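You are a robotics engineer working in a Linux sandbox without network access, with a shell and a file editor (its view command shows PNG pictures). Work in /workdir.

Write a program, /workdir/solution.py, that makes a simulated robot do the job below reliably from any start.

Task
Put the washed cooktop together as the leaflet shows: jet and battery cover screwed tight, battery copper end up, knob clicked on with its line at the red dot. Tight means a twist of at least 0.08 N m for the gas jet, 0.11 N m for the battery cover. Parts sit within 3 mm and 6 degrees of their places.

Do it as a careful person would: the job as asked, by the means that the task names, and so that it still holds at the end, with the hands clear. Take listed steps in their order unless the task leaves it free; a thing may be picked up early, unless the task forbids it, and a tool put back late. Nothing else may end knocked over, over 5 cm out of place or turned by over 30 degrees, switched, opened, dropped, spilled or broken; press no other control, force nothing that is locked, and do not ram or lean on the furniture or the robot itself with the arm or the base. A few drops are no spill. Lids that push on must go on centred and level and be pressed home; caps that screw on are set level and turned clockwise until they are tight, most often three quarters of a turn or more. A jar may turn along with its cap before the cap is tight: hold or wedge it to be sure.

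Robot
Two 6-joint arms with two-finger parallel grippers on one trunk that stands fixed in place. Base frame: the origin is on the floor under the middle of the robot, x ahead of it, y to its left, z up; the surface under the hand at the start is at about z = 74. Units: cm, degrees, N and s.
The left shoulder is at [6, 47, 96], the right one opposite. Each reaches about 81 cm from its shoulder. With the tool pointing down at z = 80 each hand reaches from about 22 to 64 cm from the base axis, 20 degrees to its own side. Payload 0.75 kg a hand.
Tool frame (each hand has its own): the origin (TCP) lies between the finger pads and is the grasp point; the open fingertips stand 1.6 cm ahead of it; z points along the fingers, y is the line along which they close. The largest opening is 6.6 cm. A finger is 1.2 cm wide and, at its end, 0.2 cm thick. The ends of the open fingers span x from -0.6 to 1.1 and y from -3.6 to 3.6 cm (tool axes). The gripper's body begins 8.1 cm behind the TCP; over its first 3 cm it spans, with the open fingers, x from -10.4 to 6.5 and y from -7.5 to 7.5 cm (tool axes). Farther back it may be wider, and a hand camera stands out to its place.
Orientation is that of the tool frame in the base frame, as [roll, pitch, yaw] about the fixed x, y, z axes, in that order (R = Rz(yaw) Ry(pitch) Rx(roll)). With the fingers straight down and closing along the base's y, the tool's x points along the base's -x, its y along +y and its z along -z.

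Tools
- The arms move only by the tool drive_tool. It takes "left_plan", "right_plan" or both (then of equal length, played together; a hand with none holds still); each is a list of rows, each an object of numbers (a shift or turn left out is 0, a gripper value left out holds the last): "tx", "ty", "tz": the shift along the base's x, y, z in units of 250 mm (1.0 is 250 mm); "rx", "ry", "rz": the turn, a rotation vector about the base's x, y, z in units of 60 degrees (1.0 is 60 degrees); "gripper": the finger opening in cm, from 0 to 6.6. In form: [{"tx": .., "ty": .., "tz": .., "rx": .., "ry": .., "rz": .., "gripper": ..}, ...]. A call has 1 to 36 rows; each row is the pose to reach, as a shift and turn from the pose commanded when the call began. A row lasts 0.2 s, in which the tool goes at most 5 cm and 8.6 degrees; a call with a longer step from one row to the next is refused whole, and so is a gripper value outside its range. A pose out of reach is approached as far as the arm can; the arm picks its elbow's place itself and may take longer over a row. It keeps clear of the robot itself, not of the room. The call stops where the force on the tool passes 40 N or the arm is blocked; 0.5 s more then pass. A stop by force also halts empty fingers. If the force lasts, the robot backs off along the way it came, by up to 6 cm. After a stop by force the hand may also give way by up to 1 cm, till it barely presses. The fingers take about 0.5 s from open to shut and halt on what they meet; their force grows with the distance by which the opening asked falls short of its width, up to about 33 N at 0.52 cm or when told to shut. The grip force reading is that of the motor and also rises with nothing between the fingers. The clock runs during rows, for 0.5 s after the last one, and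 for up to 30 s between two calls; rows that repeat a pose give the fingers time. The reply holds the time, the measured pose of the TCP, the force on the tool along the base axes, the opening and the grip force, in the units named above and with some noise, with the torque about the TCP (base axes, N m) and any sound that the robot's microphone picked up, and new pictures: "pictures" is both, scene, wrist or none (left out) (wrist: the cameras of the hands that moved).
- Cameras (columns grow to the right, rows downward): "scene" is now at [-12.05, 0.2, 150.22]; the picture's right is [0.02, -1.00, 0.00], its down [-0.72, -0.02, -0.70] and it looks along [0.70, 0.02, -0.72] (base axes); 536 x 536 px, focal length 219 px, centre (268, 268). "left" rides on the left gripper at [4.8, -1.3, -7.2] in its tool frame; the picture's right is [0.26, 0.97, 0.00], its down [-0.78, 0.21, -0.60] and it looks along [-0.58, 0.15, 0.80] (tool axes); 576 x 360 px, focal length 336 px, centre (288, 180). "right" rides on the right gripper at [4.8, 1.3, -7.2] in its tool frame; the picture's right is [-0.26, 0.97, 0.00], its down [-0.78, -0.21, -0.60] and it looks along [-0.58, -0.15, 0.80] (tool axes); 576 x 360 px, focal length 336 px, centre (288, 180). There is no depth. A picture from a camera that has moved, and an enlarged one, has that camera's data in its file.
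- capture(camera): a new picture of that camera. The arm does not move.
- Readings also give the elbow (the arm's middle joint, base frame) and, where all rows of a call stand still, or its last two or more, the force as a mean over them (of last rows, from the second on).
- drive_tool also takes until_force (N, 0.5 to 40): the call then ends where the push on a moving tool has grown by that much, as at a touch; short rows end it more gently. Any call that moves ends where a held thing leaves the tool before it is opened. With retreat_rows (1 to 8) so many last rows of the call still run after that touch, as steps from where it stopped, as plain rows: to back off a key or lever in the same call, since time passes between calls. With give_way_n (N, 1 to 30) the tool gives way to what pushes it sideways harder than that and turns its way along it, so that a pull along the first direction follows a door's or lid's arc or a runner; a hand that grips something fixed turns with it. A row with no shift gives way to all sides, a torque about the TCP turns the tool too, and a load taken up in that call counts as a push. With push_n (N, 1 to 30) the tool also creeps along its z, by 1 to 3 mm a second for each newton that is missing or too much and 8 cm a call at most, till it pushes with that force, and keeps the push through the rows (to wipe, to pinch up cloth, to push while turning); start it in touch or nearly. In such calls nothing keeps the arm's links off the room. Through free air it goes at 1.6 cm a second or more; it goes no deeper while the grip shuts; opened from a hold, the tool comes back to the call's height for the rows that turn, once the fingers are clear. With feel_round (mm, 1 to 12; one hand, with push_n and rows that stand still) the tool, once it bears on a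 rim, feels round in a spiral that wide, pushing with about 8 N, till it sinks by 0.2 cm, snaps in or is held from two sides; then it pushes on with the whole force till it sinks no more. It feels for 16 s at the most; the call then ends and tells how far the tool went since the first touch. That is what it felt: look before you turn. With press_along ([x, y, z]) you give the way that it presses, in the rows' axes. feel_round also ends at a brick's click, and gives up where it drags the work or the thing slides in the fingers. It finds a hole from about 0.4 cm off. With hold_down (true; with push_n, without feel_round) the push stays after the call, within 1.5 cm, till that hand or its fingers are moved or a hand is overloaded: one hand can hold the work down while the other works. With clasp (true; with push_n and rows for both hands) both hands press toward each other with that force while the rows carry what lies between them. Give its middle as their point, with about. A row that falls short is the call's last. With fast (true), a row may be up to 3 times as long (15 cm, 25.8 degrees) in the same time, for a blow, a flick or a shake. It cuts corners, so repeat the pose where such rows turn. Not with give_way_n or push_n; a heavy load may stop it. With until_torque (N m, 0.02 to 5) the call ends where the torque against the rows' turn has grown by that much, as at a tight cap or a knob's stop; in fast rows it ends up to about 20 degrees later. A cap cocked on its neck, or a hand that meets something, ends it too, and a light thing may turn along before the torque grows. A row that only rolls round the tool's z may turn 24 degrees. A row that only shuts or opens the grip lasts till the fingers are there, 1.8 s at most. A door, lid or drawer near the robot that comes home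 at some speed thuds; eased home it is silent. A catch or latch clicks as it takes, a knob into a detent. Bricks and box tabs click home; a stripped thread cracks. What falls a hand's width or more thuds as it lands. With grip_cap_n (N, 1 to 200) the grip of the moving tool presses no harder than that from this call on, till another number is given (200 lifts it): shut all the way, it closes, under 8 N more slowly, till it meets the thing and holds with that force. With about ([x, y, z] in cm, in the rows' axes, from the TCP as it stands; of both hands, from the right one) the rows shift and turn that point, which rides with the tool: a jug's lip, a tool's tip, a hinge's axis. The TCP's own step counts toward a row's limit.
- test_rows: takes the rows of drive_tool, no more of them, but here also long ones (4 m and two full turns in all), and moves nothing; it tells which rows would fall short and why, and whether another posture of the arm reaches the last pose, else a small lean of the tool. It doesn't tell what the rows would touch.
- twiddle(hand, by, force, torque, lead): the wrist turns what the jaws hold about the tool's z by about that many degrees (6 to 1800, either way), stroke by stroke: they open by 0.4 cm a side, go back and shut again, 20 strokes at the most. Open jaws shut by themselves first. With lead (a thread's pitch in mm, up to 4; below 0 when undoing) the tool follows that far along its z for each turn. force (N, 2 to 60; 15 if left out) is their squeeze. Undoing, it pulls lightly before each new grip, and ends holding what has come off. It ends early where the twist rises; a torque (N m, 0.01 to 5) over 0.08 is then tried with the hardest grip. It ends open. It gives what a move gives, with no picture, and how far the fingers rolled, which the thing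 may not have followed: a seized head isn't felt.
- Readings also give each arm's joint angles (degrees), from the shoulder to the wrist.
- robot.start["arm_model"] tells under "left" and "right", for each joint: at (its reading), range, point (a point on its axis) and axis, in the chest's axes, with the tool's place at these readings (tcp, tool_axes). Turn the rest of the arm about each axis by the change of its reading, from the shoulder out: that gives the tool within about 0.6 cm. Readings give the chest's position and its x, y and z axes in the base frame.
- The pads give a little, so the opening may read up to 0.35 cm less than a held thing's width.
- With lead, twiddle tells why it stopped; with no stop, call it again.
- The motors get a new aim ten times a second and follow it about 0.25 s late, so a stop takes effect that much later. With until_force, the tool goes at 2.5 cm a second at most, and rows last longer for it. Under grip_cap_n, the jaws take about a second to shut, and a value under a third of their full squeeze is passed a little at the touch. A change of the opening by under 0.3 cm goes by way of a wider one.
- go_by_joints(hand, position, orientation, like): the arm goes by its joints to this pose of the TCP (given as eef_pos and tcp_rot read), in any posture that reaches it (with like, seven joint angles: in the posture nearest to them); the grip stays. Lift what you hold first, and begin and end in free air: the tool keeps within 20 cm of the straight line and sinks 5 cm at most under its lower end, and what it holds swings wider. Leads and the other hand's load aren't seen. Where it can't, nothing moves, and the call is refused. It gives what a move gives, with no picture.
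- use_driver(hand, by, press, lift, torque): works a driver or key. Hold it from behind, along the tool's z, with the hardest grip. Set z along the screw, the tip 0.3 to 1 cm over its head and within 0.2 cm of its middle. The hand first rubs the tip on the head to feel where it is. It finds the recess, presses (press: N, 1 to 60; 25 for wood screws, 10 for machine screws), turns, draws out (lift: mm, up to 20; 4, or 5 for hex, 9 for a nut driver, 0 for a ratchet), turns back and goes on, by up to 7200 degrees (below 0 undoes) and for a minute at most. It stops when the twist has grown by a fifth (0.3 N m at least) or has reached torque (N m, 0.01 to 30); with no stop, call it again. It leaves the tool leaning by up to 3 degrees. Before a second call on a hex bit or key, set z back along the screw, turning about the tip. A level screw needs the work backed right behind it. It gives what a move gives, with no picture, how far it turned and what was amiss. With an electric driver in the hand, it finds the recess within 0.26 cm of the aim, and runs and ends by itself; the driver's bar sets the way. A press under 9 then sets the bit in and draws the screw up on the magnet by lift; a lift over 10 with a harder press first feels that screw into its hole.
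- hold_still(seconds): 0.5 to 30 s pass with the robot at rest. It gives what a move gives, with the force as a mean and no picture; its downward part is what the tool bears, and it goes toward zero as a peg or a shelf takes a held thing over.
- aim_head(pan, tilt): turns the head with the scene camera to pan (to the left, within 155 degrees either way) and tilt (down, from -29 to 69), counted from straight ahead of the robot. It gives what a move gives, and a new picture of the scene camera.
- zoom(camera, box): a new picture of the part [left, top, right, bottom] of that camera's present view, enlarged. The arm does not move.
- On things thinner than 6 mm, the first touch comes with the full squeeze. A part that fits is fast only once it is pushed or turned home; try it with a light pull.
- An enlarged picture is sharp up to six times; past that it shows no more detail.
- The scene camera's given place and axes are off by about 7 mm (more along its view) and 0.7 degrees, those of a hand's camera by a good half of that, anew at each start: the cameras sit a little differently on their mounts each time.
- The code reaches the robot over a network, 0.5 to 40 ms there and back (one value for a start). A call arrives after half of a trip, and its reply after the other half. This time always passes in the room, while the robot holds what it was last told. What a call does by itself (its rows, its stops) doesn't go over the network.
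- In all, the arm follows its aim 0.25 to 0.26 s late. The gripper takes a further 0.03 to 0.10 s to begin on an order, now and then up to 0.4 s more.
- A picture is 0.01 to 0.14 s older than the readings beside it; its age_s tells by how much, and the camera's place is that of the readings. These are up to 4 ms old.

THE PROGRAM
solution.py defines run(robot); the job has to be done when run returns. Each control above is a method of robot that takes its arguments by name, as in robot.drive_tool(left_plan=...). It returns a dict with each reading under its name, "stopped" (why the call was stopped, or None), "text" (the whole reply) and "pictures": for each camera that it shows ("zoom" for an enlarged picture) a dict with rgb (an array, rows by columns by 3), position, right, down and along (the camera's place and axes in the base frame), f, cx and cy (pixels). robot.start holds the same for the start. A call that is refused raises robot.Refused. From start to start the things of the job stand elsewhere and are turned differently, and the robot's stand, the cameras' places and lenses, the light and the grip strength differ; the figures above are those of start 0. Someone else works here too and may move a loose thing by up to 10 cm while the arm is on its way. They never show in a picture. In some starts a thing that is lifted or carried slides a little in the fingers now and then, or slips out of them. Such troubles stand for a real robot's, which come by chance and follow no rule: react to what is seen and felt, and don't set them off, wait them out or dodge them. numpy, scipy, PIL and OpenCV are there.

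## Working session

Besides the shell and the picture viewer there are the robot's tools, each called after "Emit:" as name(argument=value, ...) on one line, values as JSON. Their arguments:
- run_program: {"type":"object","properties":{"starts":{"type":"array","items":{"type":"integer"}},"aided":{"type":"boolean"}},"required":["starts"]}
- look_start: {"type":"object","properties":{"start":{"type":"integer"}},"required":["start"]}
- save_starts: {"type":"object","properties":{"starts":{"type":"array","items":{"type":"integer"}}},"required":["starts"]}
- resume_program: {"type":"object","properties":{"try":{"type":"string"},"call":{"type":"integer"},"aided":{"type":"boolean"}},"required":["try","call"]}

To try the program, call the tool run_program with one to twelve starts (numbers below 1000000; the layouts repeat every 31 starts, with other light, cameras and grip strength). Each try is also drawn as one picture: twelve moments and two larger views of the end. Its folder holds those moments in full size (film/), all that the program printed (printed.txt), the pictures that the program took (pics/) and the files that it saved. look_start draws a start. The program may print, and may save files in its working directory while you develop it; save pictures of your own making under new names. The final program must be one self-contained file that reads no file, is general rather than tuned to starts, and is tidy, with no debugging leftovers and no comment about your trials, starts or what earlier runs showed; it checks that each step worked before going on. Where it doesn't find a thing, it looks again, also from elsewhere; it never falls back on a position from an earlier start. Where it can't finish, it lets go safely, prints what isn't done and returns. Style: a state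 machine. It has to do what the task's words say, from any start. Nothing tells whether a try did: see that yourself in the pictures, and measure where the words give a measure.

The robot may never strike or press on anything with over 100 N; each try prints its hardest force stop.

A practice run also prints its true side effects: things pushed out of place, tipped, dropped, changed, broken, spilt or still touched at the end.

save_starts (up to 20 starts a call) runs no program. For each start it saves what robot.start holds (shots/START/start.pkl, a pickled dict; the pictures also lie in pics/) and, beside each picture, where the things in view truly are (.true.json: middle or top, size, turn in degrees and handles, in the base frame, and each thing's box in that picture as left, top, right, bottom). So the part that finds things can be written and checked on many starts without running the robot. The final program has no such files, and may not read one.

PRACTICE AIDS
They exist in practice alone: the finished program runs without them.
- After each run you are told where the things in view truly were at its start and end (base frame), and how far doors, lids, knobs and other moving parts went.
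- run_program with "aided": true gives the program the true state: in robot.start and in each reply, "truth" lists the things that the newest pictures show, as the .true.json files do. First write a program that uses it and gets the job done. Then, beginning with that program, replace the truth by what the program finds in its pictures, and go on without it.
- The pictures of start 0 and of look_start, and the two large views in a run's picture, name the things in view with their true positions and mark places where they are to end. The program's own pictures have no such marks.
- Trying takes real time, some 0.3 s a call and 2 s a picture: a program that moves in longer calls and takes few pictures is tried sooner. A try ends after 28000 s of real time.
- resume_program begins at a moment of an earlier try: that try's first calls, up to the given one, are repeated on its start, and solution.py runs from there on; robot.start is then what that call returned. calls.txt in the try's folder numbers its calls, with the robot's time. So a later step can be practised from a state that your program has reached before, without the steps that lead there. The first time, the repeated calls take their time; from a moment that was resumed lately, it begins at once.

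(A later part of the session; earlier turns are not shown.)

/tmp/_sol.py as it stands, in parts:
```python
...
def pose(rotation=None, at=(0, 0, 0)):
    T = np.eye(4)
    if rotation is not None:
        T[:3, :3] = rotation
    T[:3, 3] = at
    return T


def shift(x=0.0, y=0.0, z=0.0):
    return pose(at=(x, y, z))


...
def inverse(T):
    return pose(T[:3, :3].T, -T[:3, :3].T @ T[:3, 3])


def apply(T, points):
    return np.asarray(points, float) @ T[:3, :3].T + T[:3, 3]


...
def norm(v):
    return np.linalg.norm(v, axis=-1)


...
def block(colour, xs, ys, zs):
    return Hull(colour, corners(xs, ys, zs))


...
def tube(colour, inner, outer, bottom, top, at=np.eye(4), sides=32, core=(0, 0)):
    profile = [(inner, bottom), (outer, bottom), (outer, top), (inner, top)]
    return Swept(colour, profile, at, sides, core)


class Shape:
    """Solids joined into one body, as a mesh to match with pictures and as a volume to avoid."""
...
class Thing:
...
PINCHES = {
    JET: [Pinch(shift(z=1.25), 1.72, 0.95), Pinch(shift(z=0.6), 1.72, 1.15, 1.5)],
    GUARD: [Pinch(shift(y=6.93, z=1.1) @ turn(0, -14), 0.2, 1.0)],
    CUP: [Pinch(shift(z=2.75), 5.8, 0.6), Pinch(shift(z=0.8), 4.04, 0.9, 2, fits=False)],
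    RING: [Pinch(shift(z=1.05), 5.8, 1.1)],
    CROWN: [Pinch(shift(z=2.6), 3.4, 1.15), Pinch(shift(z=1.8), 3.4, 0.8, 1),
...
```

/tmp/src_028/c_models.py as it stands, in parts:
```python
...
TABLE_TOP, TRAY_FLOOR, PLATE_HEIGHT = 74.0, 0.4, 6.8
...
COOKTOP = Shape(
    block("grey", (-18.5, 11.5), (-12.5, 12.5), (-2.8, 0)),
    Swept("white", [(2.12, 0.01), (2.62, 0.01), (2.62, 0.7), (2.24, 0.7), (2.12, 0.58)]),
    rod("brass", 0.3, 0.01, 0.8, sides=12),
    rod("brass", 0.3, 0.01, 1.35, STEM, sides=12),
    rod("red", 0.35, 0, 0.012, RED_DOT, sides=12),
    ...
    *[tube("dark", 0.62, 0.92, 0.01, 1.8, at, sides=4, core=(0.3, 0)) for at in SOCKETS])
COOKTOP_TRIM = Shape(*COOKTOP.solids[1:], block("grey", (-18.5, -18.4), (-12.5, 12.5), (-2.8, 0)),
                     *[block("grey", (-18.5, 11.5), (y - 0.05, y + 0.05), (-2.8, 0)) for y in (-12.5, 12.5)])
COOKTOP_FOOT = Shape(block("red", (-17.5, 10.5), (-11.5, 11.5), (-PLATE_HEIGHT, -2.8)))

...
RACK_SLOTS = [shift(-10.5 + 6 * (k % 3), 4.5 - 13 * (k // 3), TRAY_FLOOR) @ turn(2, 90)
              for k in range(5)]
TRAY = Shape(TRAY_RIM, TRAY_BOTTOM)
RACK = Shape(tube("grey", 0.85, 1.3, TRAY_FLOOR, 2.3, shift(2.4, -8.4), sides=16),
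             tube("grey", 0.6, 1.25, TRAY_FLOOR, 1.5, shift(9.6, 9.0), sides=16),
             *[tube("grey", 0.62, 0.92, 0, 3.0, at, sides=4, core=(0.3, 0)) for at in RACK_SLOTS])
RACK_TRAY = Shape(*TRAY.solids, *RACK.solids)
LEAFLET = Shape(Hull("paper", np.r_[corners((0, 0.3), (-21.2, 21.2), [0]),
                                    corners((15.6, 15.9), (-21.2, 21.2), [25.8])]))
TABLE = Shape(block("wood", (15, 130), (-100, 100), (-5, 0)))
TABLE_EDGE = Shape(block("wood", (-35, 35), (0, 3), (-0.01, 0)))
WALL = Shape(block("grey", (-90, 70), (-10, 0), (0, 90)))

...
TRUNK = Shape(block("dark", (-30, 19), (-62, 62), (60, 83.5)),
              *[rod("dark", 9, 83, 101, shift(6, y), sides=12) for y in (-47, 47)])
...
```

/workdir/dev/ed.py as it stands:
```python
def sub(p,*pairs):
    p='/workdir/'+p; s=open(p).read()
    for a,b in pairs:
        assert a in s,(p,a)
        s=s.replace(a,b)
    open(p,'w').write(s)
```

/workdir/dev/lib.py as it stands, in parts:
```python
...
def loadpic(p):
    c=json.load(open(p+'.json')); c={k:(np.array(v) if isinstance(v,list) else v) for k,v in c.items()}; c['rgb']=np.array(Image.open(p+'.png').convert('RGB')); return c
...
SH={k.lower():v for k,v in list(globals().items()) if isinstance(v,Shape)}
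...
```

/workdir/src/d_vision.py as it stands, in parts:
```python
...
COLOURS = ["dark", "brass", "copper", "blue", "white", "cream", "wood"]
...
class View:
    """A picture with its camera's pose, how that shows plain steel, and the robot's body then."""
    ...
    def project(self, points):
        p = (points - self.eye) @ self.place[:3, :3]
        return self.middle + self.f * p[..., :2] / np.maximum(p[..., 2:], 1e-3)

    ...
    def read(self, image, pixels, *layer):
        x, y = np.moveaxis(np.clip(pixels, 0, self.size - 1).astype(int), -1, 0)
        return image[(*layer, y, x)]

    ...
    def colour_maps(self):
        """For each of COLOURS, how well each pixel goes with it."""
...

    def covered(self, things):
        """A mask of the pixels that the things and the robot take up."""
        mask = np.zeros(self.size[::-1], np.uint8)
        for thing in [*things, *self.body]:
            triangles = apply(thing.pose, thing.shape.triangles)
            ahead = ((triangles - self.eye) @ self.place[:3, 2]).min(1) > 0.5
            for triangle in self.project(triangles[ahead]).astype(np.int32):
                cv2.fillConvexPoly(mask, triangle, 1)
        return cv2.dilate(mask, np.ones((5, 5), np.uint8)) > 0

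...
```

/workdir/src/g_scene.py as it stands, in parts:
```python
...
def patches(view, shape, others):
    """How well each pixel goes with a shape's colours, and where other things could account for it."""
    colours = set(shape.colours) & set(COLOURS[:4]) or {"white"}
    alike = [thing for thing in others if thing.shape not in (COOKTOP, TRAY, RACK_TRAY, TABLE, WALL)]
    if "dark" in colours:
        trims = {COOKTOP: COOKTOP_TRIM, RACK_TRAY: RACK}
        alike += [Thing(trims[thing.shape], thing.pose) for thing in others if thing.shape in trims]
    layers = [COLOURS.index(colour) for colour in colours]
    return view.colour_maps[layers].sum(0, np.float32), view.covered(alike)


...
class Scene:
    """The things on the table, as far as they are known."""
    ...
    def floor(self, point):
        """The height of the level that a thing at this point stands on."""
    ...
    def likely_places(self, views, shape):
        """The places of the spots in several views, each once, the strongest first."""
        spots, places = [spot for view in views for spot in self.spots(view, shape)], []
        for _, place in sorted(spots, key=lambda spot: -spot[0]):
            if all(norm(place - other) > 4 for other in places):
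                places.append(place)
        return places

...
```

```bash
cd /workdir; cp -r src /tmp/src_029; cat > /tmp/t_spots.py <<'E'
exec(open('/workdir/dev/lib.py').read())
DR=pickle.load(open('/tmp/dr.pkl','rb'))
def scene_from(d,things):
    sc=Scene(d['W']); T=[Thing(SH[n],P) for n,P in things]
    sc.furniture=[t for t in T if t.shape in(TABLE,TRUNK,WALL,LEAFLET)]; sc.trays=[t for t in T if t.shape in(TRAY,RACK_TRAY)]
    P=[t for t in T if t.shape in PINCHES]; sc.fitted=[t for t in P if sc.floor(t.centre)>78]; sc.loose=[t for t in P if t not in sc.fitted]; return sc
def load(d):
    V=lambda L:[View(loadpic(p),d['head'],d['steel']) for p in L]
    sc=scene_from(d,d['things']); old=scene_from(d,d['backthings']); sc.backdrop=[(v,old.things) for v in V(d['back'][1:])]
    known=[t.centre for t in sc.loose+sc.fitted]
    tr=[(apply(d['W'],x[1]),x[2]) for x in d['truth']]; tr=[x for x in tr if min([norm(k-x[0]) for k in known]+[9])>1.6 or d['shape']!='support']
    return sc,V(d['views'][1:]),tr
if __name__=='__main__' and 'spots' in sys.argv:
  for i,d in enumerate(DR):
    sc,views,tr=load(d); t=time.process_time(); P=sc.likely_places(views,SH[d['shape']])
    if not tr: print(i,d['run'],d['name'],'no truth'); continue
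    c,tl=tr[-1]; dist=[norm((p-c)[:2]) for p in P]; k=[j for j,x in enumerate(dist) if x<max(4,SH[d['shape']].radius)]
    print(i,d['run'][4:],'%-14s'%d['name'],'clean' if d['clean'] else '     ',apply(inverse(d['W']),c),tl,'rank',k[:1],'of',len(P),'dist %.1f'%min(dist+[99]),'%.1fs'%(time.process_time()-t),flush=True)
E
python3 /tmp/t_spots.py spots > /tmp/old_spots.txt
cat > /tmp/e3.py <<'E'
exec(open('/workdir/dev/ed.py').read())
sub('src/d_vision.py',
('''    def covered(self, things):
        """A mask of the pixels that the things and the robot take up."""
        mask = np.zeros(self.size[::-1], np.uint8)
        for thing in [*things, *self.body]:
            triangles = apply(thing.pose, thing.shape.triangles)
            ahead = ((triangles - self.eye) @ self.place[:3, 2]).min(1) > 0.5
            for triangle in self.project(triangles[ahead]).astype(np.int32):
                cv2.fillConvexPoly(mask, triangle, 1)
''','''    def covered(self, things, colours):
        """A mask of the pixels that show the robot, a steep face, or a face of some colours."""
        faces, mask = [], np.zeros(self.size[::-1], np.uint8)
        for thing in [*things, *self.body]:
            shape, normals = thing.shape, thing.shape.normals @ thing.pose[:3, :3].T
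            points = apply(thing.pose, shape.vertices)[shape.faces]
            shown = ((points - self.eye) @ self.place[:3, 2]).min(1) > 0.5
            shown &= ((self.eye - points[:, 0]) * normals).sum(1) > 0
            covers = (normals[:, 2] < 0.9) | np.isin(shape.colours, colours) | (thing in self.body)
            faces += zip(points[shown, :, 2].max(1), self.project(points[shown]), covers[shown])
        for _, pixels, covers in sorted(faces, key=lambda face: face[0]):
            cv2.fillConvexPoly(mask, pixels.astype(np.int32), int(covers))
'''))
sub('src/g_scene.py',
('''    colours = set(shape.colours) & set(COLOURS[:4]) or {"white"}
    alike = [thing for thing in others if thing.shape not in (COOKTOP, TRAY, RACK_TRAY, TABLE, WALL)]
    if "dark" in colours:
        trims = {COOKTOP: COOKTOP_TRIM, RACK_TRAY: RACK}
        alike += [Thing(trims[thing.shape], thing.pose) for thing in others if thing.shape in trims]
    layers = [COLOURS.index(colour) for colour in colours]
    return view.colour_maps[layers].sum(0, np.float32), view.covered(alike)
''','''    colours = [colour for colour in COLOURS[:4] if colour in shape.colours] or ["white", "grey"]
    patch = view.colour_maps[np.isin(COLOURS, colours)].sum(0, np.float32)
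    return patch, view.covered(others, colours)
'''))
sub('src/c_models.py',
('''COOKTOP_TRIM = Shape(*COOKTOP.solids[1:], block("grey", (-18.5, -18.4), (-12.5, 12.5), (-2.8, 0)),
                     *[block("grey", (-18.5, 11.5), (y - 0.05, y + 0.05), (-2.8, 0)) for y in (-12.5, 12.5)])
''',''),
('''RACK = Shape(tube("grey", 0.85, 1.3, TRAY_FLOOR, 2.3, shift(2.4, -8.4), sides=16),
             tube("grey", 0.6, 1.25, TRAY_FLOOR, 1.5, shift(9.6, 9.0), sides=16),
             *[tube("grey", 0.62, 0.92, 0, 3.0, at, sides=4, core=(0.3, 0)) for at in RACK_SLOTS])
RACK_TRAY = Shape(*TRAY.solids, *RACK.solids)
''','''RACK_TRAY = Shape(
    *TRAY.solids,
    tube("grey", 0.85, 1.3, TRAY_FLOOR, 2.3, shift(2.4, -8.4), sides=16),
    tube("grey", 0.6, 1.25, TRAY_FLOOR, 1.5, shift(9.6, 9.0), sides=16),
    *[tube("grey", 0.62, 0.92, 0, 3.0, at, sides=4, core=(0.3, 0)) for at in RACK_SLOTS])
'''))
E
python3 /tmp/e3.py; python3 /tmp/t_spots.py spots > /tmp/new_spots.txt; paste <(cut -c1-100 /tmp/old_spots.txt) <(sed 's/.*rank/rank/' /tmp/new_spots.txt) | column -t -s$'\t'
```

```text
bash: column: command not found
```

```bash
cd /workdir; ls; echo; wc -l src/*.py; echo; cat /tmp/t_spots.py; echo ----; cat /tmp/old_spots.txt | head -80; echo ----; cat /tmp/new_spots.txt | head -80
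```

```text
build.sh
dev
exp
pics
runs
shots
solution.py
src
start0
tab.py

   105 src/a_math.py
   186 src/b_shapes.py
   129 src/c_models.py
   309 src/d_vision.py
   313 src/e_arm.py
    49 src/f_calib.py
   297 src/g_scene.py
   382 src/h_plan.py
   590 src/i_job.py
  2360 total

exec(open('/workdir/dev/lib.py').read())
DR=pickle.load(open('/tmp/dr.pkl','rb'))
def scene_from(d,things):
    sc=Scene(d['W']); T=[Thing(SH[n],P) for n,P in things]
    sc.furniture=[t for t in T if t.shape in(TABLE,TRUNK,WALL,LEAFLET)]; sc.trays=[t for t in T if t.shape in(TRAY,RACK_TRAY)]
    P=[t for t in T if t.shape in PINCHES]; sc.fitted=[t for t in P if sc.floor(t.centre)>78]; sc.loose=[t for t in P if t not in sc.fitted]; return sc
def load(d):
    V=lambda L:[View(loadpic(p),d['head'],d['steel']) for p in L]
    sc=scene_from(d,d['things']); old=scene_from(d,d['backthings']); sc.backdrop=[(v,old.things) for v in V(d['back'][1:])]
    known=[t.centre for t in sc.loose+sc.fitted]
    tr=[(apply(d['W'],x[1]),x[2]) for x in d['truth']]; tr=[x for x in tr if min([norm(k-x[0]) for k in known]+[9])>1.6 or d['shape']!='support']
    return sc,V(d['views'][1:]),tr
if __name__=='__main__' and 'spots' in sys.argv:
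  for i,d in enumerate(DR):
    sc,views,tr=load(d); t=time.process_time(); P=sc.likely_places(views,SH[d['shape']])
    if not tr: print(i,d['run'],d['name'],'no truth'); continue
    c,tl=tr[-1]; dist=[norm((p-c)[:2]) for p in P]; k=[j for j,x in enumerate(dist) if x<max(4,SH[d['shape']].radius)]
    print(i,d['run'][4:],'%-14s'%d['name'],'clean' if d['clean'] else '     ',apply(inverse(d['W']),c),tl,'rank',k[:1],'of',len(P),'dist %.1f'%min(dist+[99]),'%.1fs'%(time.process_time()-t),flush=True)
----
0 start0 gas jet        clean [ 6.8 10.5  0.9] 90 rank [0] of 2 dist 1.2 1.3s
1 start0 flame ring     clean [-0.2 -0.6  3.9] 0 rank [] of 0 dist 99.0 1.2s
2 start0 burner crown         [-2.4  3.4  1.8] 180 rank [] of 0 dist 99.0 1.2s
3 start0 pan support 3        [-4.   0.6  3.8] 37 rank [] of 0 dist 99.0 1.3s
4 start11 burner crown   clean [-2.2 10.1  1.7] 90 rank [0] of 2 dist 1.8 1.2s
5 start11 pan support 5  clean [  7.5 -25.1  -5.9] 90 rank [0] of 5 dist 2.0 1.4s
6 start11 pan support 4  clean [-2.8 -8.3  2. ] 111 rank [] of 2 dist 48.9 1.4s
7 start11 knob                 [  0.6 -15.4  -5.5] 126 rank [0] of 7 dist 0.4 1.4s
8 start14 flame ring     clean [6.2 6.1 1.7] 158 rank [0] of 2 dist 2.7 1.4s
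9 start14 burner cap     clean [ 0.5 -0.9  6.9] 0 rank [] of 10 dist 8.0 1.3s
10 start14 pan support 1  clean [-10.  -23.3  -5.9] 90 rank [1] of 7 dist 2.2 1.5s
11 start14 pan support 3  clean [-7.1 -7.5  0.5] 90 rank [12] of 16 dist 5.1 1.5s
12 start14 pan support 4  clean [-7.1 -7.5  0.5] 90 rank [] of 1 dist 49.9 1.5s
13 start2 drip guard     clean [ 8.3 15.1 -1.3] 42 rank [0] of 10 dist 3.2 1.4s
14 start2 burner cup     clean [ 6.  10.2  1.9] 0 rank [0] of 16 dist 3.3 1.3s
15 start2 flame ring     clean [-0.7  4.1  2.6] 40 rank [] of 0 dist 99.0 1.3s
16 start2 burner crown         [-0.7 -0.2  4.9] 55 rank [] of 0 dist 99.0 1.2s
17 start2 burner cap           [ 0.7 -4.5  1.3] 18 rank [] of 3 dist 67.7 1.3s
18 start2 pan support 2        [-2.   6.   2.5] 106 rank [] of 0 dist 99.0 1.3s
19 start2 knob                 [-14.7  -6.9   1.5] 0 rank [] of 1 dist 71.3 1.3s
20 start4 gas jet        clean [10.8 -7.   1. ] 0 rank [0] of 2 dist 0.6 1.3s
21 start4 drip guard     clean [ 1.5 -0.4  1.4] 5 rank [0] of 2 dist 6.5 1.4s
22 start4 burner cup     clean [-1.3  3.5  2.4] 7 rank [] of 14 dist 9.9 1.3s
23 start4 flame ring           [ 3.3 -0.1  1.9] 19 rank [] of 0 dist 99.0 1.3s
24 start4 pan support 1        [5.5 0.1 2.5] 56 rank [] of 1 dist 66.4 1.4s
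25 start4 pan support 2        [ 9.1 -0.8  3.7] 13 rank [] of 2 dist 45.1 1.3s
26 start4 knob                 [-12.6  -1.7   1.3] 126 rank [] of 3 dist 8.0 1.3s
27 start4 battery cover        [-10.9  11.9   1.3] 180 rank [1] of 7 dist 1.3 1.3s
28 start6 burner cup     clean [-2.7 22.9 -4.5] 180 rank [0] of 14 dist 2.8 1.3s
29 start6 burner cap     clean [ 4.3 -1.   1.2] 180 rank [] of 3 dist 48.7 1.5s
30 start6 pan support 1        [ 6.9 -0.1  4.7] 6 rank [] of 0 dist 99.0 1.5s
31 start6 knob                 [-14.3  -8.9   1.4] 0 rank [] of 6 dist 12.5 1.3s
32 start6 battery cover        [-13.2  10.4   1.3] 0 rank [3] of 8 dist 1.0 1.2s
33 start8 burner cup     clean [2.2 3.7 2.4] 6 rank [] of 17 dist 7.2 1.2s
34 start8 flame ring           [ 0.1 -0.3  2.7] 52 rank [] of 0 dist 99.0 1.2s
35 start8 burner crown         [-3.9 11.5  1.5] 0 rank [0] of 2 dist 0.8 1.2s
36 start8 burner cap           [20.1 -5.3 -4.9] 129 rank [0] of 6 dist 1.8 1.3s
37 start8 pan support 1        [-2.2 -4.9  1.8] 57 rank [] of 0 dist 99.0 1.4s
38 start8 knob                 [ -6.8 -10.4   1.4] 0 rank [0] of 3 dist 1.1 1.4s
39 start9 gas jet        clean [-0.7 -1.4  1.2] 61 rank [] of 0 dist 99.0 1.3s
40 start9 flame ring           [-0.3 -0.2  1.4] 0 rank [] of 0 dist 99.0 1.3s
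41 start9 burner crown         [-0.5  0.4  2.8] 30 rank [] of 0 dist 99.0 1.3s
42 start9 pan support 1        [ 8.2 -1.5  2.3] 94 rank [] of 0 dist 99.0 1.3s
----
0 start0 gas jet        clean [ 6.8 10.5  0.9] 90 rank [0] of 2 dist 0.9 1.5s
1 start0 flame ring     clean [-0.2 -0.6  3.9] 0 rank [1] of 2 dist 1.0 1.4s
2 start0 burner crown         [-2.4  3.4  1.8] 180 rank [0] of 2 dist 0.7 1.4s
3 start0 pan support 3        [-4.   0.6  3.8] 37 rank [] of 0 dist 99.0 1.3s
4 start11 burner crown   clean [-2.2 10.1  1.7] 90 rank [0] of 3 dist 0.5 1.3s
5 start11 pan support 5  clean [  7.5 -25.1  -5.9] 90 rank [0] of 5 dist 2.0 1.5s
6 start11 pan support 4  clean [-2.8 -8.3  2. ] 111 rank [0] of 7 dist 3.1 1.5s
7 start11 knob                 [  0.6 -15.4  -5.5] 126 rank [1] of 5 dist 3.2 1.5s
8 start14 flame ring     clean [6.2 6.1 1.7] 158 rank [0] of 7 dist 1.5 1.6s
9 start14 burner cap     clean [ 0.5 -0.9  6.9] 0 rank [] of 12 dist 4.7 1.5s
10 start14 pan support 1  clean [-10.  -23.3  -5.9] 90 rank [1] of 7 dist 2.2 1.6s
11 start14 pan support 3  clean [-7.1 -7.5  0.5] 90 rank [5] of 17 dist 1.5 1.6s
12 start14 pan support 4  clean [-7.1 -7.5  0.5] 90 rank [0] of 7 dist 2.1 1.7s
13 start2 drip guard     clean [ 8.3 15.1 -1.3] 42 rank [0] of 8 dist 3.9 1.6s
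14 start2 burner cup     clean [ 6.  10.2  1.9] 0 rank [1] of 13 dist 3.5 1.6s
15 start2 flame ring     clean [-0.7  4.1  2.6] 40 rank [0] of 3 dist 0.8 1.6s
16 start2 burner crown         [-0.7 -0.2  4.9] 55 rank [0] of 3 dist 3.6 1.5s
17 start2 burner cap           [ 0.7 -4.5  1.3] 18 rank [] of 5 dist 4.7 1.6s
18 start2 pan support 2        [-2.   6.   2.5] 106 rank [0] of 3 dist 3.2 1.6s
19 start2 knob                 [-14.7  -6.9   1.5] 0 rank [1] of 6 dist 1.5 1.5s
20 start4 gas jet        clean [10.8 -7.   1. ] 0 rank [0] of 2 dist 0.6 1.5s
21 start4 drip guard     clean [ 1.5 -0.4  1.4] 5 rank [0] of 5 dist 3.2 1.6s
22 start4 burner cup     clean [-1.3  3.5  2.4] 7 rank [0] of 10 dist 0.9 1.5s
23 start4 flame ring           [ 3.3 -0.1  1.9] 19 rank [0] of 3 dist 0.8 1.4s
24 start4 pan support 1        [5.5 0.1 2.5] 56 rank [] of 1 dist 66.4 1.5s
25 start4 pan support 2        [ 9.1 -0.8  3.7] 13 rank [] of 2 dist 45.5 1.5s
26 start4 knob                 [-12.6  -1.7   1.3] 126 rank [0] of 4 dist 0.8 1.4s
27 start4 battery cover        [-10.9  11.9   1.3] 180 rank [1] of 6 dist 0.3 1.3s
28 start6 burner cup     clean [-2.7 22.9 -4.5] 180 rank [0] of 14 dist 2.8 1.3s
29 start6 burner cap     clean [ 4.3 -1.   1.2] 180 rank [] of 5 dist 9.8 1.3s
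30 start6 pan support 1        [ 6.9 -0.1  4.7] 6 rank [] of 0 dist 99.0 1.3s
31 start6 knob                 [-14.3  -8.9   1.4] 0 rank [0] of 7 dist 0.9 1.3s
32 start6 battery cover        [-13.2  10.4   1.3] 0 rank [1] of 7 dist 0.7 1.3s
33 start8 burner cup     clean [2.2 3.7 2.4] 6 rank [0] of 10 dist 0.9 1.4s
34 start8 flame ring           [ 0.1 -0.3  2.7] 52 rank [0] of 2 dist 1.4 1.4s
35 start8 burner crown         [-3.9 11.5  1.5] 0 rank [0] of 3 dist 0.4 1.4s
36 start8 burner cap           [20.1 -5.3 -4.9] 129 rank [0] of 9 dist 1.8 1.4s
37 start8 pan support 1        [-2.2 -4.9  1.8] 57 rank [] of 0 dist 99.0 1.4s
38 start8 knob                 [ -6.8 -10.4   1.4] 0 rank [0] of 6 dist 2.0 1.3s
39 start9 gas jet        clean [-0.7 -1.4  1.2] 61 rank [0] of 1 dist 0.4 1.3s
40 start9 flame ring           [-0.3 -0.2  1.4] 0 rank [0] of 4 dist 2.3 1.4s
41 start9 burner crown         [-0.5  0.4  2.8] 30 rank [0] of 2 dist 2.8 1.5s
42 start9 pan support 1        [ 8.2 -1.5  2.3] 94 rank [] of 0 dist 99.0 1.6s
```

```bash
cd /workdir; diff -r /tmp/src_029 src; cat build.sh
```

```text
diff -r /tmp/src_029/c_models.py src/c_models.py
18,19d17
< COOKTOP_TRIM = Shape(*COOKTOP.solids[1:], block("grey", (-18.5, -18.4), (-12.5, 12.5), (-2.8, 0)),
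<                      *[block("grey", (-18.5, 11.5), (y - 0.05, y + 0.05), (-2.8, 0)) for y in (-12.5, 12.5)])
51,54c49,53
< RACK = Shape(tube("grey", 0.85, 1.3, TRAY_FLOOR, 2.3, shift(2.4, -8.4), sides=16),
<              tube("grey", 0.6, 1.25, TRAY_FLOOR, 1.5, shift(9.6, 9.0), sides=16),
<              *[tube("grey", 0.62, 0.92, 0, 3.0, at, sides=4, core=(0.3, 0)) for at in RACK_SLOTS])
< RACK_TRAY = Shape(*TRAY.solids, *RACK.solids)
---
> RACK_TRAY = Shape(
>     *TRAY.solids,
>     tube("grey", 0.85, 1.3, TRAY_FLOOR, 2.3, shift(2.4, -8.4), sides=16),
>     tube("grey", 0.6, 1.25, TRAY_FLOOR, 1.5, shift(9.6, 9.0), sides=16),
>     *[tube("grey", 0.62, 0.92, 0, 3.0, at, sides=4, core=(0.3, 0)) for at in RACK_SLOTS])
diff -r /tmp/src_029/d_vision.py src/d_vision.py
118,120c118,120
<     def covered(self, things):
<         """A mask of the pixels that the things and the robot take up."""
<         mask = np.zeros(self.size[::-1], np.uint8)
---
>     def covered(self, things, colours):
>         """A mask of the pixels that show the robot, a steep face, or a face of some colours."""
>         faces, mask = [], np.zeros(self.size[::-1], np.uint8)
122,125c122,129
<             triangles = apply(thing.pose, thing.shape.triangles)
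<             ahead = ((triangles - self.eye) @ self.place[:3, 2]).min(1) > 0.5
<             for triangle in self.project(triangles[ahead]).astype(np.int32):
<                 cv2.fillConvexPoly(mask, triangle, 1)
---
>             shape, normals = thing.shape, thing.shape.normals @ thing.pose[:3, :3].T
>             points = apply(thing.pose, shape.vertices)[shape.faces]
>             shown = ((points - self.eye) @ self.place[:3, 2]).min(1) > 0.5
>             shown &= ((self.eye - points[:, 0]) * normals).sum(1) > 0
>             covers = (normals[:, 2] < 0.9) | np.isin(shape.colours, colours) | (thing in self.body)
>             faces += zip(points[shown, :, 2].max(1), self.project(points[shown]), covers[shown])
>         for _, pixels, covers in sorted(faces, key=lambda face: face[0]):
>             cv2.fillConvexPoly(mask, pixels.astype(np.int32), int(covers))
diff -r /tmp/src_029/g_scene.py src/g_scene.py
38,44c38,40
<     colours = set(shape.colours) & set(COLOURS[:4]) or {"white"}
<     alike = [thing for thing in others if thing.shape not in (COOKTOP, TRAY, RACK_TRAY, TABLE, WALL)]
<     if "dark" in colours:
<         trims = {COOKTOP: COOKTOP_TRIM, RACK_TRAY: RACK}
<         alike += [Thing(trims[thing.shape], thing.pose) for thing in others if thing.shape in trims]
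<     layers = [COLOURS.index(colour) for colour in colours]
<     return view.colour_maps[layers].sum(0, np.float32), view.covered(alike)
---
>     colours = [colour for colour in COLOURS[:4] if colour in shape.colours] or ["white", "grey"]
>     patch = view.colour_maps[np.isin(COLOURS, colours)].sum(0, np.float32)
>     return patch, view.covered(others, colours)
#!/bin/bash
cd /workdir; cat src/*.py "$@" > solution.py; python3 -c "import ast;ast.parse(open('/workdir/solution.py').read())"; wc -l solution.py
```

```bash
cd /workdir; cat src/a_math.py src/b_shapes.py src/c_models.py
```

```text
"""Puts the single-burner cooktop together as its leaflet shows.

Lengths are in cm and angles in degrees. A pose is a 4x4 matrix in the base frame.
"""
import re
from dataclasses import dataclass, replace
from enum import Enum, auto
from functools import cached_property, lru_cache
from itertools import product

import cv2
import numpy as np
from scipy.ndimage import gaussian_filter
from scipy.optimize import least_squares
from scipy.spatial import ConvexHull
from scipy.spatial.transform import Rotation

UP = np.array([0.0, 0.0, 1.0])


# ---------------------------------------------------------------- poses

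def pose(rotation=None, at=(0, 0, 0)):
    T = np.eye(4)
    if rotation is not None:
        T[:3, :3] = rotation
    T[:3, 3] = at
    return T


def shift(x=0.0, y=0.0, z=0.0):
    return pose(at=(x, y, z))


def turn(axis, degrees):
    """A turn about the x, y or z axis (0, 1 or 2)."""
    i, j = (axis + 1) % 3, (axis + 2) % 3
    c, s = np.cos(np.radians(degrees)), np.sin(np.radians(degrees))
    T = np.eye(4)
    T[i, i], T[i, j], T[j, i], T[j, j] = c, -s, s, c
    return T


def inverse(T):
    return pose(T[:3, :3].T, -T[:3, :3].T @ T[:3, 3])


def apply(T, points):
    return np.asarray(points, float) @ T[:3, :3].T + T[:3, 3]


def from_twist(x):
    """The pose for a shift and a rotation vector."""
    return pose(Rotation.from_rotvec(x[3:], degrees=True).as_matrix(), x[:3])


def to_twist(T):
    return np.r_[T[:3, 3], Rotation.from_matrix(T[:3, :3]).as_rotvec(degrees=True)]


def difference(a, b):
    """The shift and turn, along the base's axes, that lead from pose b to pose a."""
    return to_twist(pose(a[:3, :3] @ b[:3, :3].T, a[:3, 3] - b[:3, 3]))


def displaced(T, x):
    """T shifted and turned about its own origin, along the base's axes."""
    return pose(from_twist(x)[:3, :3] @ T[:3, :3], T[:3, 3] + x[:3])


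def norm(v):
    return np.linalg.norm(v, axis=-1)


def unit(v):
    return v / np.maximum(norm(v), 1e-12)[..., None]


def heading(v):
    return np.degrees(np.arctan2(v[1], v[0]))


def tilt(T):
    return np.degrees(np.arccos(np.clip(T[2, 2], -1, 1)))


def leaning(azimuth, lean):
    """The tool pointing down, its fingertips swung out by `lean` towards `azimuth`."""
    return turn(2, azimuth) @ turn(1, 180 - lean)


def corners(xs, ys, zs):
    return np.array(list(product(xs, ys, zs)), float)


def steps(reach, step):
    """Even steps from -reach to reach, with zero among them."""
    count = int(np.ceil(reach / step - 1e-9))
    return np.linspace(-reach, reach, 2 * count + 1)


def uprighted(T, like):
    """The pose `like`, turned about its own z to where it is nearest to T."""
    M = inverse(like) @ T
    return like @ turn(2, heading([M[0, 0] + M[1, 1], M[1, 0] - M[0, 1]]))


# ---------------------------------------------------------------- shapes

class Swept:
    """A solid: a profile of (radius, height) corners swept round the z axis or a rectangle."""

    def __init__(self, colour, profile, at=np.eye(4), sides=32, core=(0, 0)):
        self.colour, self.back, self.square = colour, inverse(at), sides == 4
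        self.profile, self.core = np.array(profile, float), np.array(core, float)
        angles = (np.arange(sides) + 0.5) * 2 * np.pi / sides
        rays = np.c_[np.cos(angles), np.sin(angles)]
        rays = np.sign(rays) if self.square else rays * (1 + 3.3 / sides ** 2)
        rings = [np.c_[np.sign(rays) * core + max(r, 1e-4) * rays, np.full(sides, z)]
                 for r, z in profile]
        self.vertices = apply(at, np.concatenate(rings))
        a = np.arange(len(self.vertices)).reshape(-1, sides)
        b, d = np.roll(a, -1, 1), np.roll(a, -1, 0)
        c = np.roll(b, -1, 0)
        self.faces = np.concatenate([np.stack(f, -1).reshape(-1, 3) for f in ((a, b, c), (a, c, d))])

    def distance(self, points):
        p = apply(self.back, points)
        beyond = np.abs(p[:, :2]) - self.core
        radius = beyond.max(1) if self.square else norm(np.maximum(beyond, 0))
        to = np.c_[radius + 1e-6, p[:, 2]][:, None] - self.profile
        side = np.roll(self.profile, -1, 0) - self.profile
        along = np.clip((to * side).sum(2) / (side * side).sum(1), 0, 1)
        gap = norm(to - along[..., None] * side).min(1)
        spans = (to[..., 1] < 0) != (to[..., 1] < side[:, 1])
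        left = (side[:, 0] * to[..., 1] - side[:, 1] * to[..., 0]) * side[:, 1] > 0
        return np.where((spans & left).sum(1) % 2 == 1, -gap, gap)


class Hull:
    """The convex solid that some points span."""

    def __init__(self, colour, points):
        hull = ConvexHull(points)
        self.colour, self.vertices, self.planes = colour, hull.points, hull.equations
        a, b, c = self.vertices[hull.simplices.T]
        outward = (np.cross(b - a, c - a) * self.planes[:, :3]).sum(1) > 0
        self.faces = np.where(outward[:, None], hull.simplices, hull.simplices[:, ::-1])

    def distance(self, points):
        return (points @ self.planes[:, :3].T + self.planes[:, 3]).max(1)


def block(colour, xs, ys, zs):
    return Hull(colour, corners(xs, ys, zs))


def rod(colour, radius, bottom, top, at=np.eye(4), sides=32):
    return Swept(colour, [(0, bottom), (radius, bottom), (radius, top), (0, top)], at, sides)


def tube(colour, inner, outer, bottom, top, at=np.eye(4), sides=32, core=(0, 0)):
    profile = [(inner, bottom), (outer, bottom), (outer, top), (inner, top)]
    return Swept(colour, profile, at, sides, core)


class Shape:
    """Solids joined into one body, as a mesh to match with pictures and as a volume to avoid."""

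    def __init__(self, *solids):
        self.solids = solids
        self.vertices = np.concatenate([s.vertices for s in solids])
        firsts = np.cumsum([0] + [len(s.vertices) for s in solids])
        self.faces = np.concatenate([s.faces + first for s, first in zip(solids, firsts)])
        self.colours = np.concatenate([[s.colour] * len(s.faces) for s in solids])
        a, b, c = self.vertices[self.faces.T]
        self.areas, self.normals = norm(np.cross(b - a, c - a)) / 2, unit(np.cross(b - a, c - a))
        self.triangles = self.vertices[self.faces[self.areas > 1e-3]]
        self.boxes = np.array([[s.vertices.min(0), s.vertices.max(0)] for s in solids])
        self.centre = (self.vertices.min(0) + self.vertices.max(0)) / 2
        self.radius = norm(self.vertices - self.centre).max()

    @cached_property
    def edges(self):
        """The two ends and the two faces of each edge, and whether it is sharp."""
        ends = np.sort(self.faces[:, [0, 1, 1, 2, 2, 0]].reshape(-1, 2))
        order = np.lexsort(ends.T)
        ends, faces = ends[order[::2]], (order // 3).reshape(-1, 2)
        flatness = (self.normals[faces[:, 0]] * self.normals[faces[:, 1]]).sum(1)
        keep = (flatness < 0.99999) & (norm(np.subtract(*self.vertices[ends.T])) > 2e-3)
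        return self.vertices[ends[keep]], faces[keep], flatness[keep] < 0.88

    @cached_property
    def skin(self):
        """Points spread over the surface, more densely on rare colours, and the face of each."""
        count = np.arange(400) + 0.5
        shares = self.areas / np.array([self.areas[self.colours == c].sum() for c in self.colours]) ** 0.4
        faces = np.searchsorted(np.cumsum(shares), count / len(count) * shares.sum())
        u, v = np.sqrt(count * 0.7549 % 1)[:, None], (count * 0.5698 % 1)[:, None]
        a, b, c = self.vertices[self.faces[faces].T]
        return a * (1 - u) + b * u * (1 - v) + c * u * v, faces

    @cached_property
    def probes(self):
        """Surface points that stand for the body in tests for room."""
        points = np.r_[self.vertices, self.skin[0]]
        cells = np.round(points / max(self.radius / 7, 0.3))
        return points[np.unique(cells, axis=0, return_index=True)[1]]

    @cached_property
    def round(self):
        return all(isinstance(s, Swept) and not s.core.any() for s in self.solids)

    @cached_property
    def rests(self):
        """The poses in which the body can lie on the level z = 0, but for a turn about z."""
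        weight = self.vertices[self.faces].mean(1).T @ self.areas / self.areas.sum()
        planes, rests = ConvexHull(self.vertices.round(3)).equations, [np.eye(4)]
        heights = -planes[:, 3] - planes[:, :3] @ weight
        for plane, height in sorted(zip(planes, heights), key=lambda pair: pair[1]):
            down, apart = plane[:3], np.arccos(np.clip(planes[:, :3] @ plane[:3], -1, 1))
            if heights[apart < np.radians(14)].min() < height - 0.01:
                continue
            if (planes @ np.r_[weight + height * down, 1]).max() > 2e-3:
                continue
            if self.round:
                down = np.array([norm(down[:2]), 0, down[2]])
            if all(rest[2, :3] @ down > -0.95 for rest in rests):
                turned = Rotation.align_vectors([-UP], [down])[0].as_matrix()
                rests.append(pose(turned, (0, 0, -plane[3])))
        return rests

    def distance(self, points, far):
        """How far each point is outside the body; `far` stands for anything farther."""
        gaps = np.full(len(points), float(far))
        for solid, (low, high) in zip(self.solids, self.boxes):
            near = ((points > low - far) & (points < high + far)).all(1)
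            if near.any():
                gaps[near] = np.minimum(gaps[near], solid.distance(points[near]))
        return gaps


@dataclass(eq=False, frozen=True)
class Thing:
    shape: Shape
    pose: np.ndarray

    @cached_property
    def centre(self):
        return apply(self.pose, self.shape.centre)

    @cached_property
    def probes(self):
        return apply(self.pose, self.shape.probes)

    def at(self, T):
        return Thing(self.shape, T)


def gaps_to(things, points, far=2.5):
    """How far each point is from the nearest of the things, up to `far`."""
    gaps = np.full(len(points), float(far))
    for thing in things:
        near = norm(points - thing.centre) < thing.shape.radius + far
        if near.any():
            inside = apply(inverse(thing.pose), points[near])
            gaps[near] = np.minimum(gaps[near], thing.shape.distance(inside, far))
    return gaps


def hidden(eye, points, things):
    """Which of the points the things hide from the eye."""
    lengths, blocked = norm(points - eye), np.zeros(len(points), bool)
    for thing in things:
        back = inverse(thing.pose)
        rays, origin = unit(points - eye) @ back[:3, :3].T, apply(back, eye)
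        to = thing.shape.centre - origin
        passing = norm(to - np.clip(rays @ to, 0, lengths)[:, None] * rays)
        near = np.flatnonzero((passing < thing.shape.radius) & ~blocked)
        if not len(near):
            continue
        a, b, c = (thing.shape.triangles - origin).transpose(1, 0, 2)
        normal = np.cross(b - a, c - a)
        depth = (normal * a).sum(1)
        a, b, c, normal, depth = (v[depth < 0] for v in (a, b, c, normal, depth))
        rays = rays[near]
        i, j = np.nonzero((rays @ np.cross(a, b).T <= 0) & (rays @ np.cross(b, c).T <= 0))
        inside = (rays[i] * np.cross(c, a)[j]).sum(1) <= 0
        before = depth[j] > (rays[i] * normal[j]).sum(1) * (lengths[near[i]] - 0.04)
        blocked[near[i[inside & before]]] = True
    return blocked


# ---------------------------------------------------------------- the things of the job

TABLE_TOP, TRAY_FLOOR, PLATE_HEIGHT = 74.0, 0.4, 6.8

# The cooktop's frame lies on its plate, in the middle of the burner, with x towards the back.
STEM, RED_DOT, WELL = shift(-14, -6.8), shift(-11.2, -6.8), shift(-14.3, 7.2)
SOCKETS = [turn(2, 72 * k) @ shift(9.4) @ turn(2, 180) for k in range(5)]
COOKTOP = Shape(
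    block("grey", (-18.5, 11.5), (-12.5, 12.5), (-2.8, 0)),
    Swept("white", [(2.12, 0.01), (2.62, 0.01), (2.62, 0.7), (2.24, 0.7), (2.12, 0.58)]),
    rod("brass", 0.3, 0.01, 0.8, sides=12),
    rod("brass", 0.3, 0.01, 1.35, STEM, sides=12),
    rod("red", 0.35, 0, 0.012, RED_DOT, sides=12),
    tube("dark", 0.8, 1.05, 0.01, 1.0, WELL),
    *[tube("dark", 0.62, 0.92, 0.01, 1.8, at, sides=4, core=(0.3, 0)) for at in SOCKETS])
COOKTOP_FOOT = Shape(block("red", (-17.5, 10.5), (-11.5, 11.5), (-PLATE_HEIGHT, -2.8)))

# Each part's frame lies in the middle of its foot, with z up when it is in its place.
JET = Shape(Swept("brass", [(0, 0), (0.89, 0), (0.89, 1.6), (0, 2.04)], sides=24))
GUARD = Shape(Swept("dark", [(2.76, 0), (6.8, 0), (7.2, 1.7), (7.0, 1.7), (6.6, 0.2), (2.76, 0.2)],
                    sides=48))
CUP = Shape(Swept("white", [(1.3, 0), (2.02, 0), (2.02, 2.3), (2.9, 2.3), (2.9, 3.2), (2.02, 3.2),
                            (2.02, 3.68), (1.9, 3.8), (1.42, 3.8), (1.3, 3.68)]))
RING = Shape(tube("brass", 2.13, 2.9, 0, 1.4))
CROWN = Shape(Swept("brass", [(0.6, 0), (1.15, 0), (1.15, 0.8), (1.7, 0.8), (1.7, 3.0), (0.6, 3.0)]))
CAP = Shape(Swept("dark", [(0, 0), (0.48, 0), (0.48, 0.7), (1.9, 0.7), (1.9, 1.6), (1.1, 1.74),
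                           (0, 1.8)]))
SUPPORT = Shape(
    block("dark", (-0.78, 0.78), (-0.5, 0.5), (0, 8.4)),
    Hull("dark", np.r_[corners([0.78], (-0.5, 0.5), (6.2, 8.4)),
                       corners([5.4], (-0.5, 0.5), (7.5, 8.3))]))
BATTERY = Shape(rod("blue", 0.7, 0, 3.3, sides=24), rod("copper", 0.7, 3.3, 4.88, sides=24),
                rod("grey", 0.27, 4.88, 5.0, sides=12))
KNOB = Shape(rod("dark", 2.1, 0, 0.8), rod("dark", 0.72, 0.81, 1.55, sides=16),
             block("dark", (-1.96, 1.96), (-0.55, 0.55), (0.81, 2.78)),
             block("white", (0.6, 1.85), (-0.16, 0.16), (2.781, 2.795)))
COVER = Shape(Swept("dark", [(0, 2.25), (1.12, 2.25), (1.12, 0), (1.48, 0), (1.48, 2.46), (1.34, 2.6),
                             (0, 2.6)]))

TRAY_RIM = Swept("cream", [(1.7, 0), (2.1, 0), (2.3, 1.6), (2.0, 1.6), (1.7, TRAY_FLOOR)],
                 core=(13.7, 13.2))
TRAY_BOTTOM = Hull("cream", [(*corner[:2] * 1.01, z) for corner in TRAY_RIM.vertices[:32]
                             for z in (0.01, TRAY_FLOOR)])
RACK_SLOTS = [shift(-10.5 + 6 * (k % 3), 4.5 - 13 * (k // 3), TRAY_FLOOR) @ turn(2, 90)
              for k in range(5)]
TRAY = Shape(TRAY_RIM, TRAY_BOTTOM)
RACK_TRAY = Shape(
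    *TRAY.solids,
    tube("grey", 0.85, 1.3, TRAY_FLOOR, 2.3, shift(2.4, -8.4), sides=16),
    tube("grey", 0.6, 1.25, TRAY_FLOOR, 1.5, shift(9.6, 9.0), sides=16),
    *[tube("grey", 0.62, 0.92, 0, 3.0, at, sides=4, core=(0.3, 0)) for at in RACK_SLOTS])
LEAFLET = Shape(Hull("paper", np.r_[corners((0, 0.3), (-21.2, 21.2), [0]),
                                    corners((15.6, 15.9), (-21.2, 21.2), [25.8])]))
TABLE = Shape(block("wood", (15, 130), (-100, 100), (-5, 0)))
TABLE_EDGE = Shape(block("wood", (-35, 35), (0, 3), (-0.01, 0)))
WALL = Shape(block("grey", (-90, 70), (-10, 0), (0, 90)))


# ---------------------------------------------------------------- the robot's own shape

def finger_section(z, opening, side):
    """The four corners of a finger at a place along the tool's z."""
    part = (1.6 - z) / 5.8
    xs = (-0.133 - 2.07 * part, 0.856 + 1.16 * part)
    ys = np.array([0.573 * part, 0.165 + 2.57 * part]) + opening / 2
    return corners(xs, side * ys, [z])


@lru_cache(maxsize=None)
def finger_shape(opening):
    return Shape(*[Hull("dark", np.r_[finger_section(1.6, opening, side),
                                      finger_section(-4.2, opening, side)]) for side in (-1, 1)])


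@lru_cache(maxsize=None)
def knuckle_shape(opening):
    ys = np.array([0.3, 3.0]) + opening / 2
    return Shape(*[Hull("dark", np.r_[finger_section(-3.4, opening, side),
                                      corners((-2.8, 2.8), side * ys, (-5.4, -8.1))])
                   for side in (-1, 1)])


@lru_cache(maxsize=None)
def palm_shape(camera_side):
    """The gripper's rail and motor, the hand camera, and the bracket opposite to it."""
    return Shape(block("dark", (-3.1, 3.1), (-7.5, 7.5), (-11, -8.1)),
                 block("dark", (-3.2, 3.2), (-3.2, 3.2), (-22, -11)),
                 block("dark", (4.2, 6.6), np.array([-1.2, 1.2]) + 1.4 * camera_side, (-9.4, -7.3)),
                 block("dark", (-10.4, -3), (-2.3, 2.3), (-15, -9.3)))


LINK = Shape(rod("dark", 4.5, -2, 32, sides=8))
TRUNK = Shape(block("dark", (-30, 19), (-62, 62), (60, 83.5)),
              *[rod("dark", 9, 83, 101, shift(6, y), sides=12) for y in (-47, 47)])


# ---------------------------------------------------------------- the leaflet's steps

@dataclass(eq=False)
class Step:
    name: str
    shape: Shape
    place: np.ndarray       # on the cooktop
    entry: float            # the height over its place at which the part meets what takes it
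    fastening: str = None
    let_go: float = 0.1     # the height over its place down to which the fingers lower it
    slack: float = 0.3      # how much higher it may stick
    twist: float = 0.0      # the torque (N m) at which it counts as tight
    turns: float = 0.0      # how many turns its thread has

    @property
    def hover(self):
        return self.entry + 0.7


STEPS = [
    Step("gas jet", JET, shift(), 0.8, "screw", let_go=0.3, twist=0.08, turns=3),
    Step("drip guard", GUARD, shift(), 1.8),
    Step("burner cup", CUP, shift(), 1.8),
    Step("flame ring", RING, shift(z=3.2), 0.6),
    Step("burner crown", CROWN, shift(z=3.0), 1.6),
    Step("burner cap", CAP, shift(z=5.3), 0.7),
    *[Step(f"pan support {k + 1}", SUPPORT, SOCKETS[k], 1.8) for k in (0, 1, 4, 2, 3)],
    Step("battery", BATTERY, WELL @ shift(z=-2.8), 3.8, let_go=0.6),
    Step("knob", KNOB, STEM, 1.35, "click", slack=0.5),
    Step("battery cover", COVER, WELL @ shift(z=0.1), 2.2, "screw", let_go=0.4, twist=0.11, turns=2),
]
```

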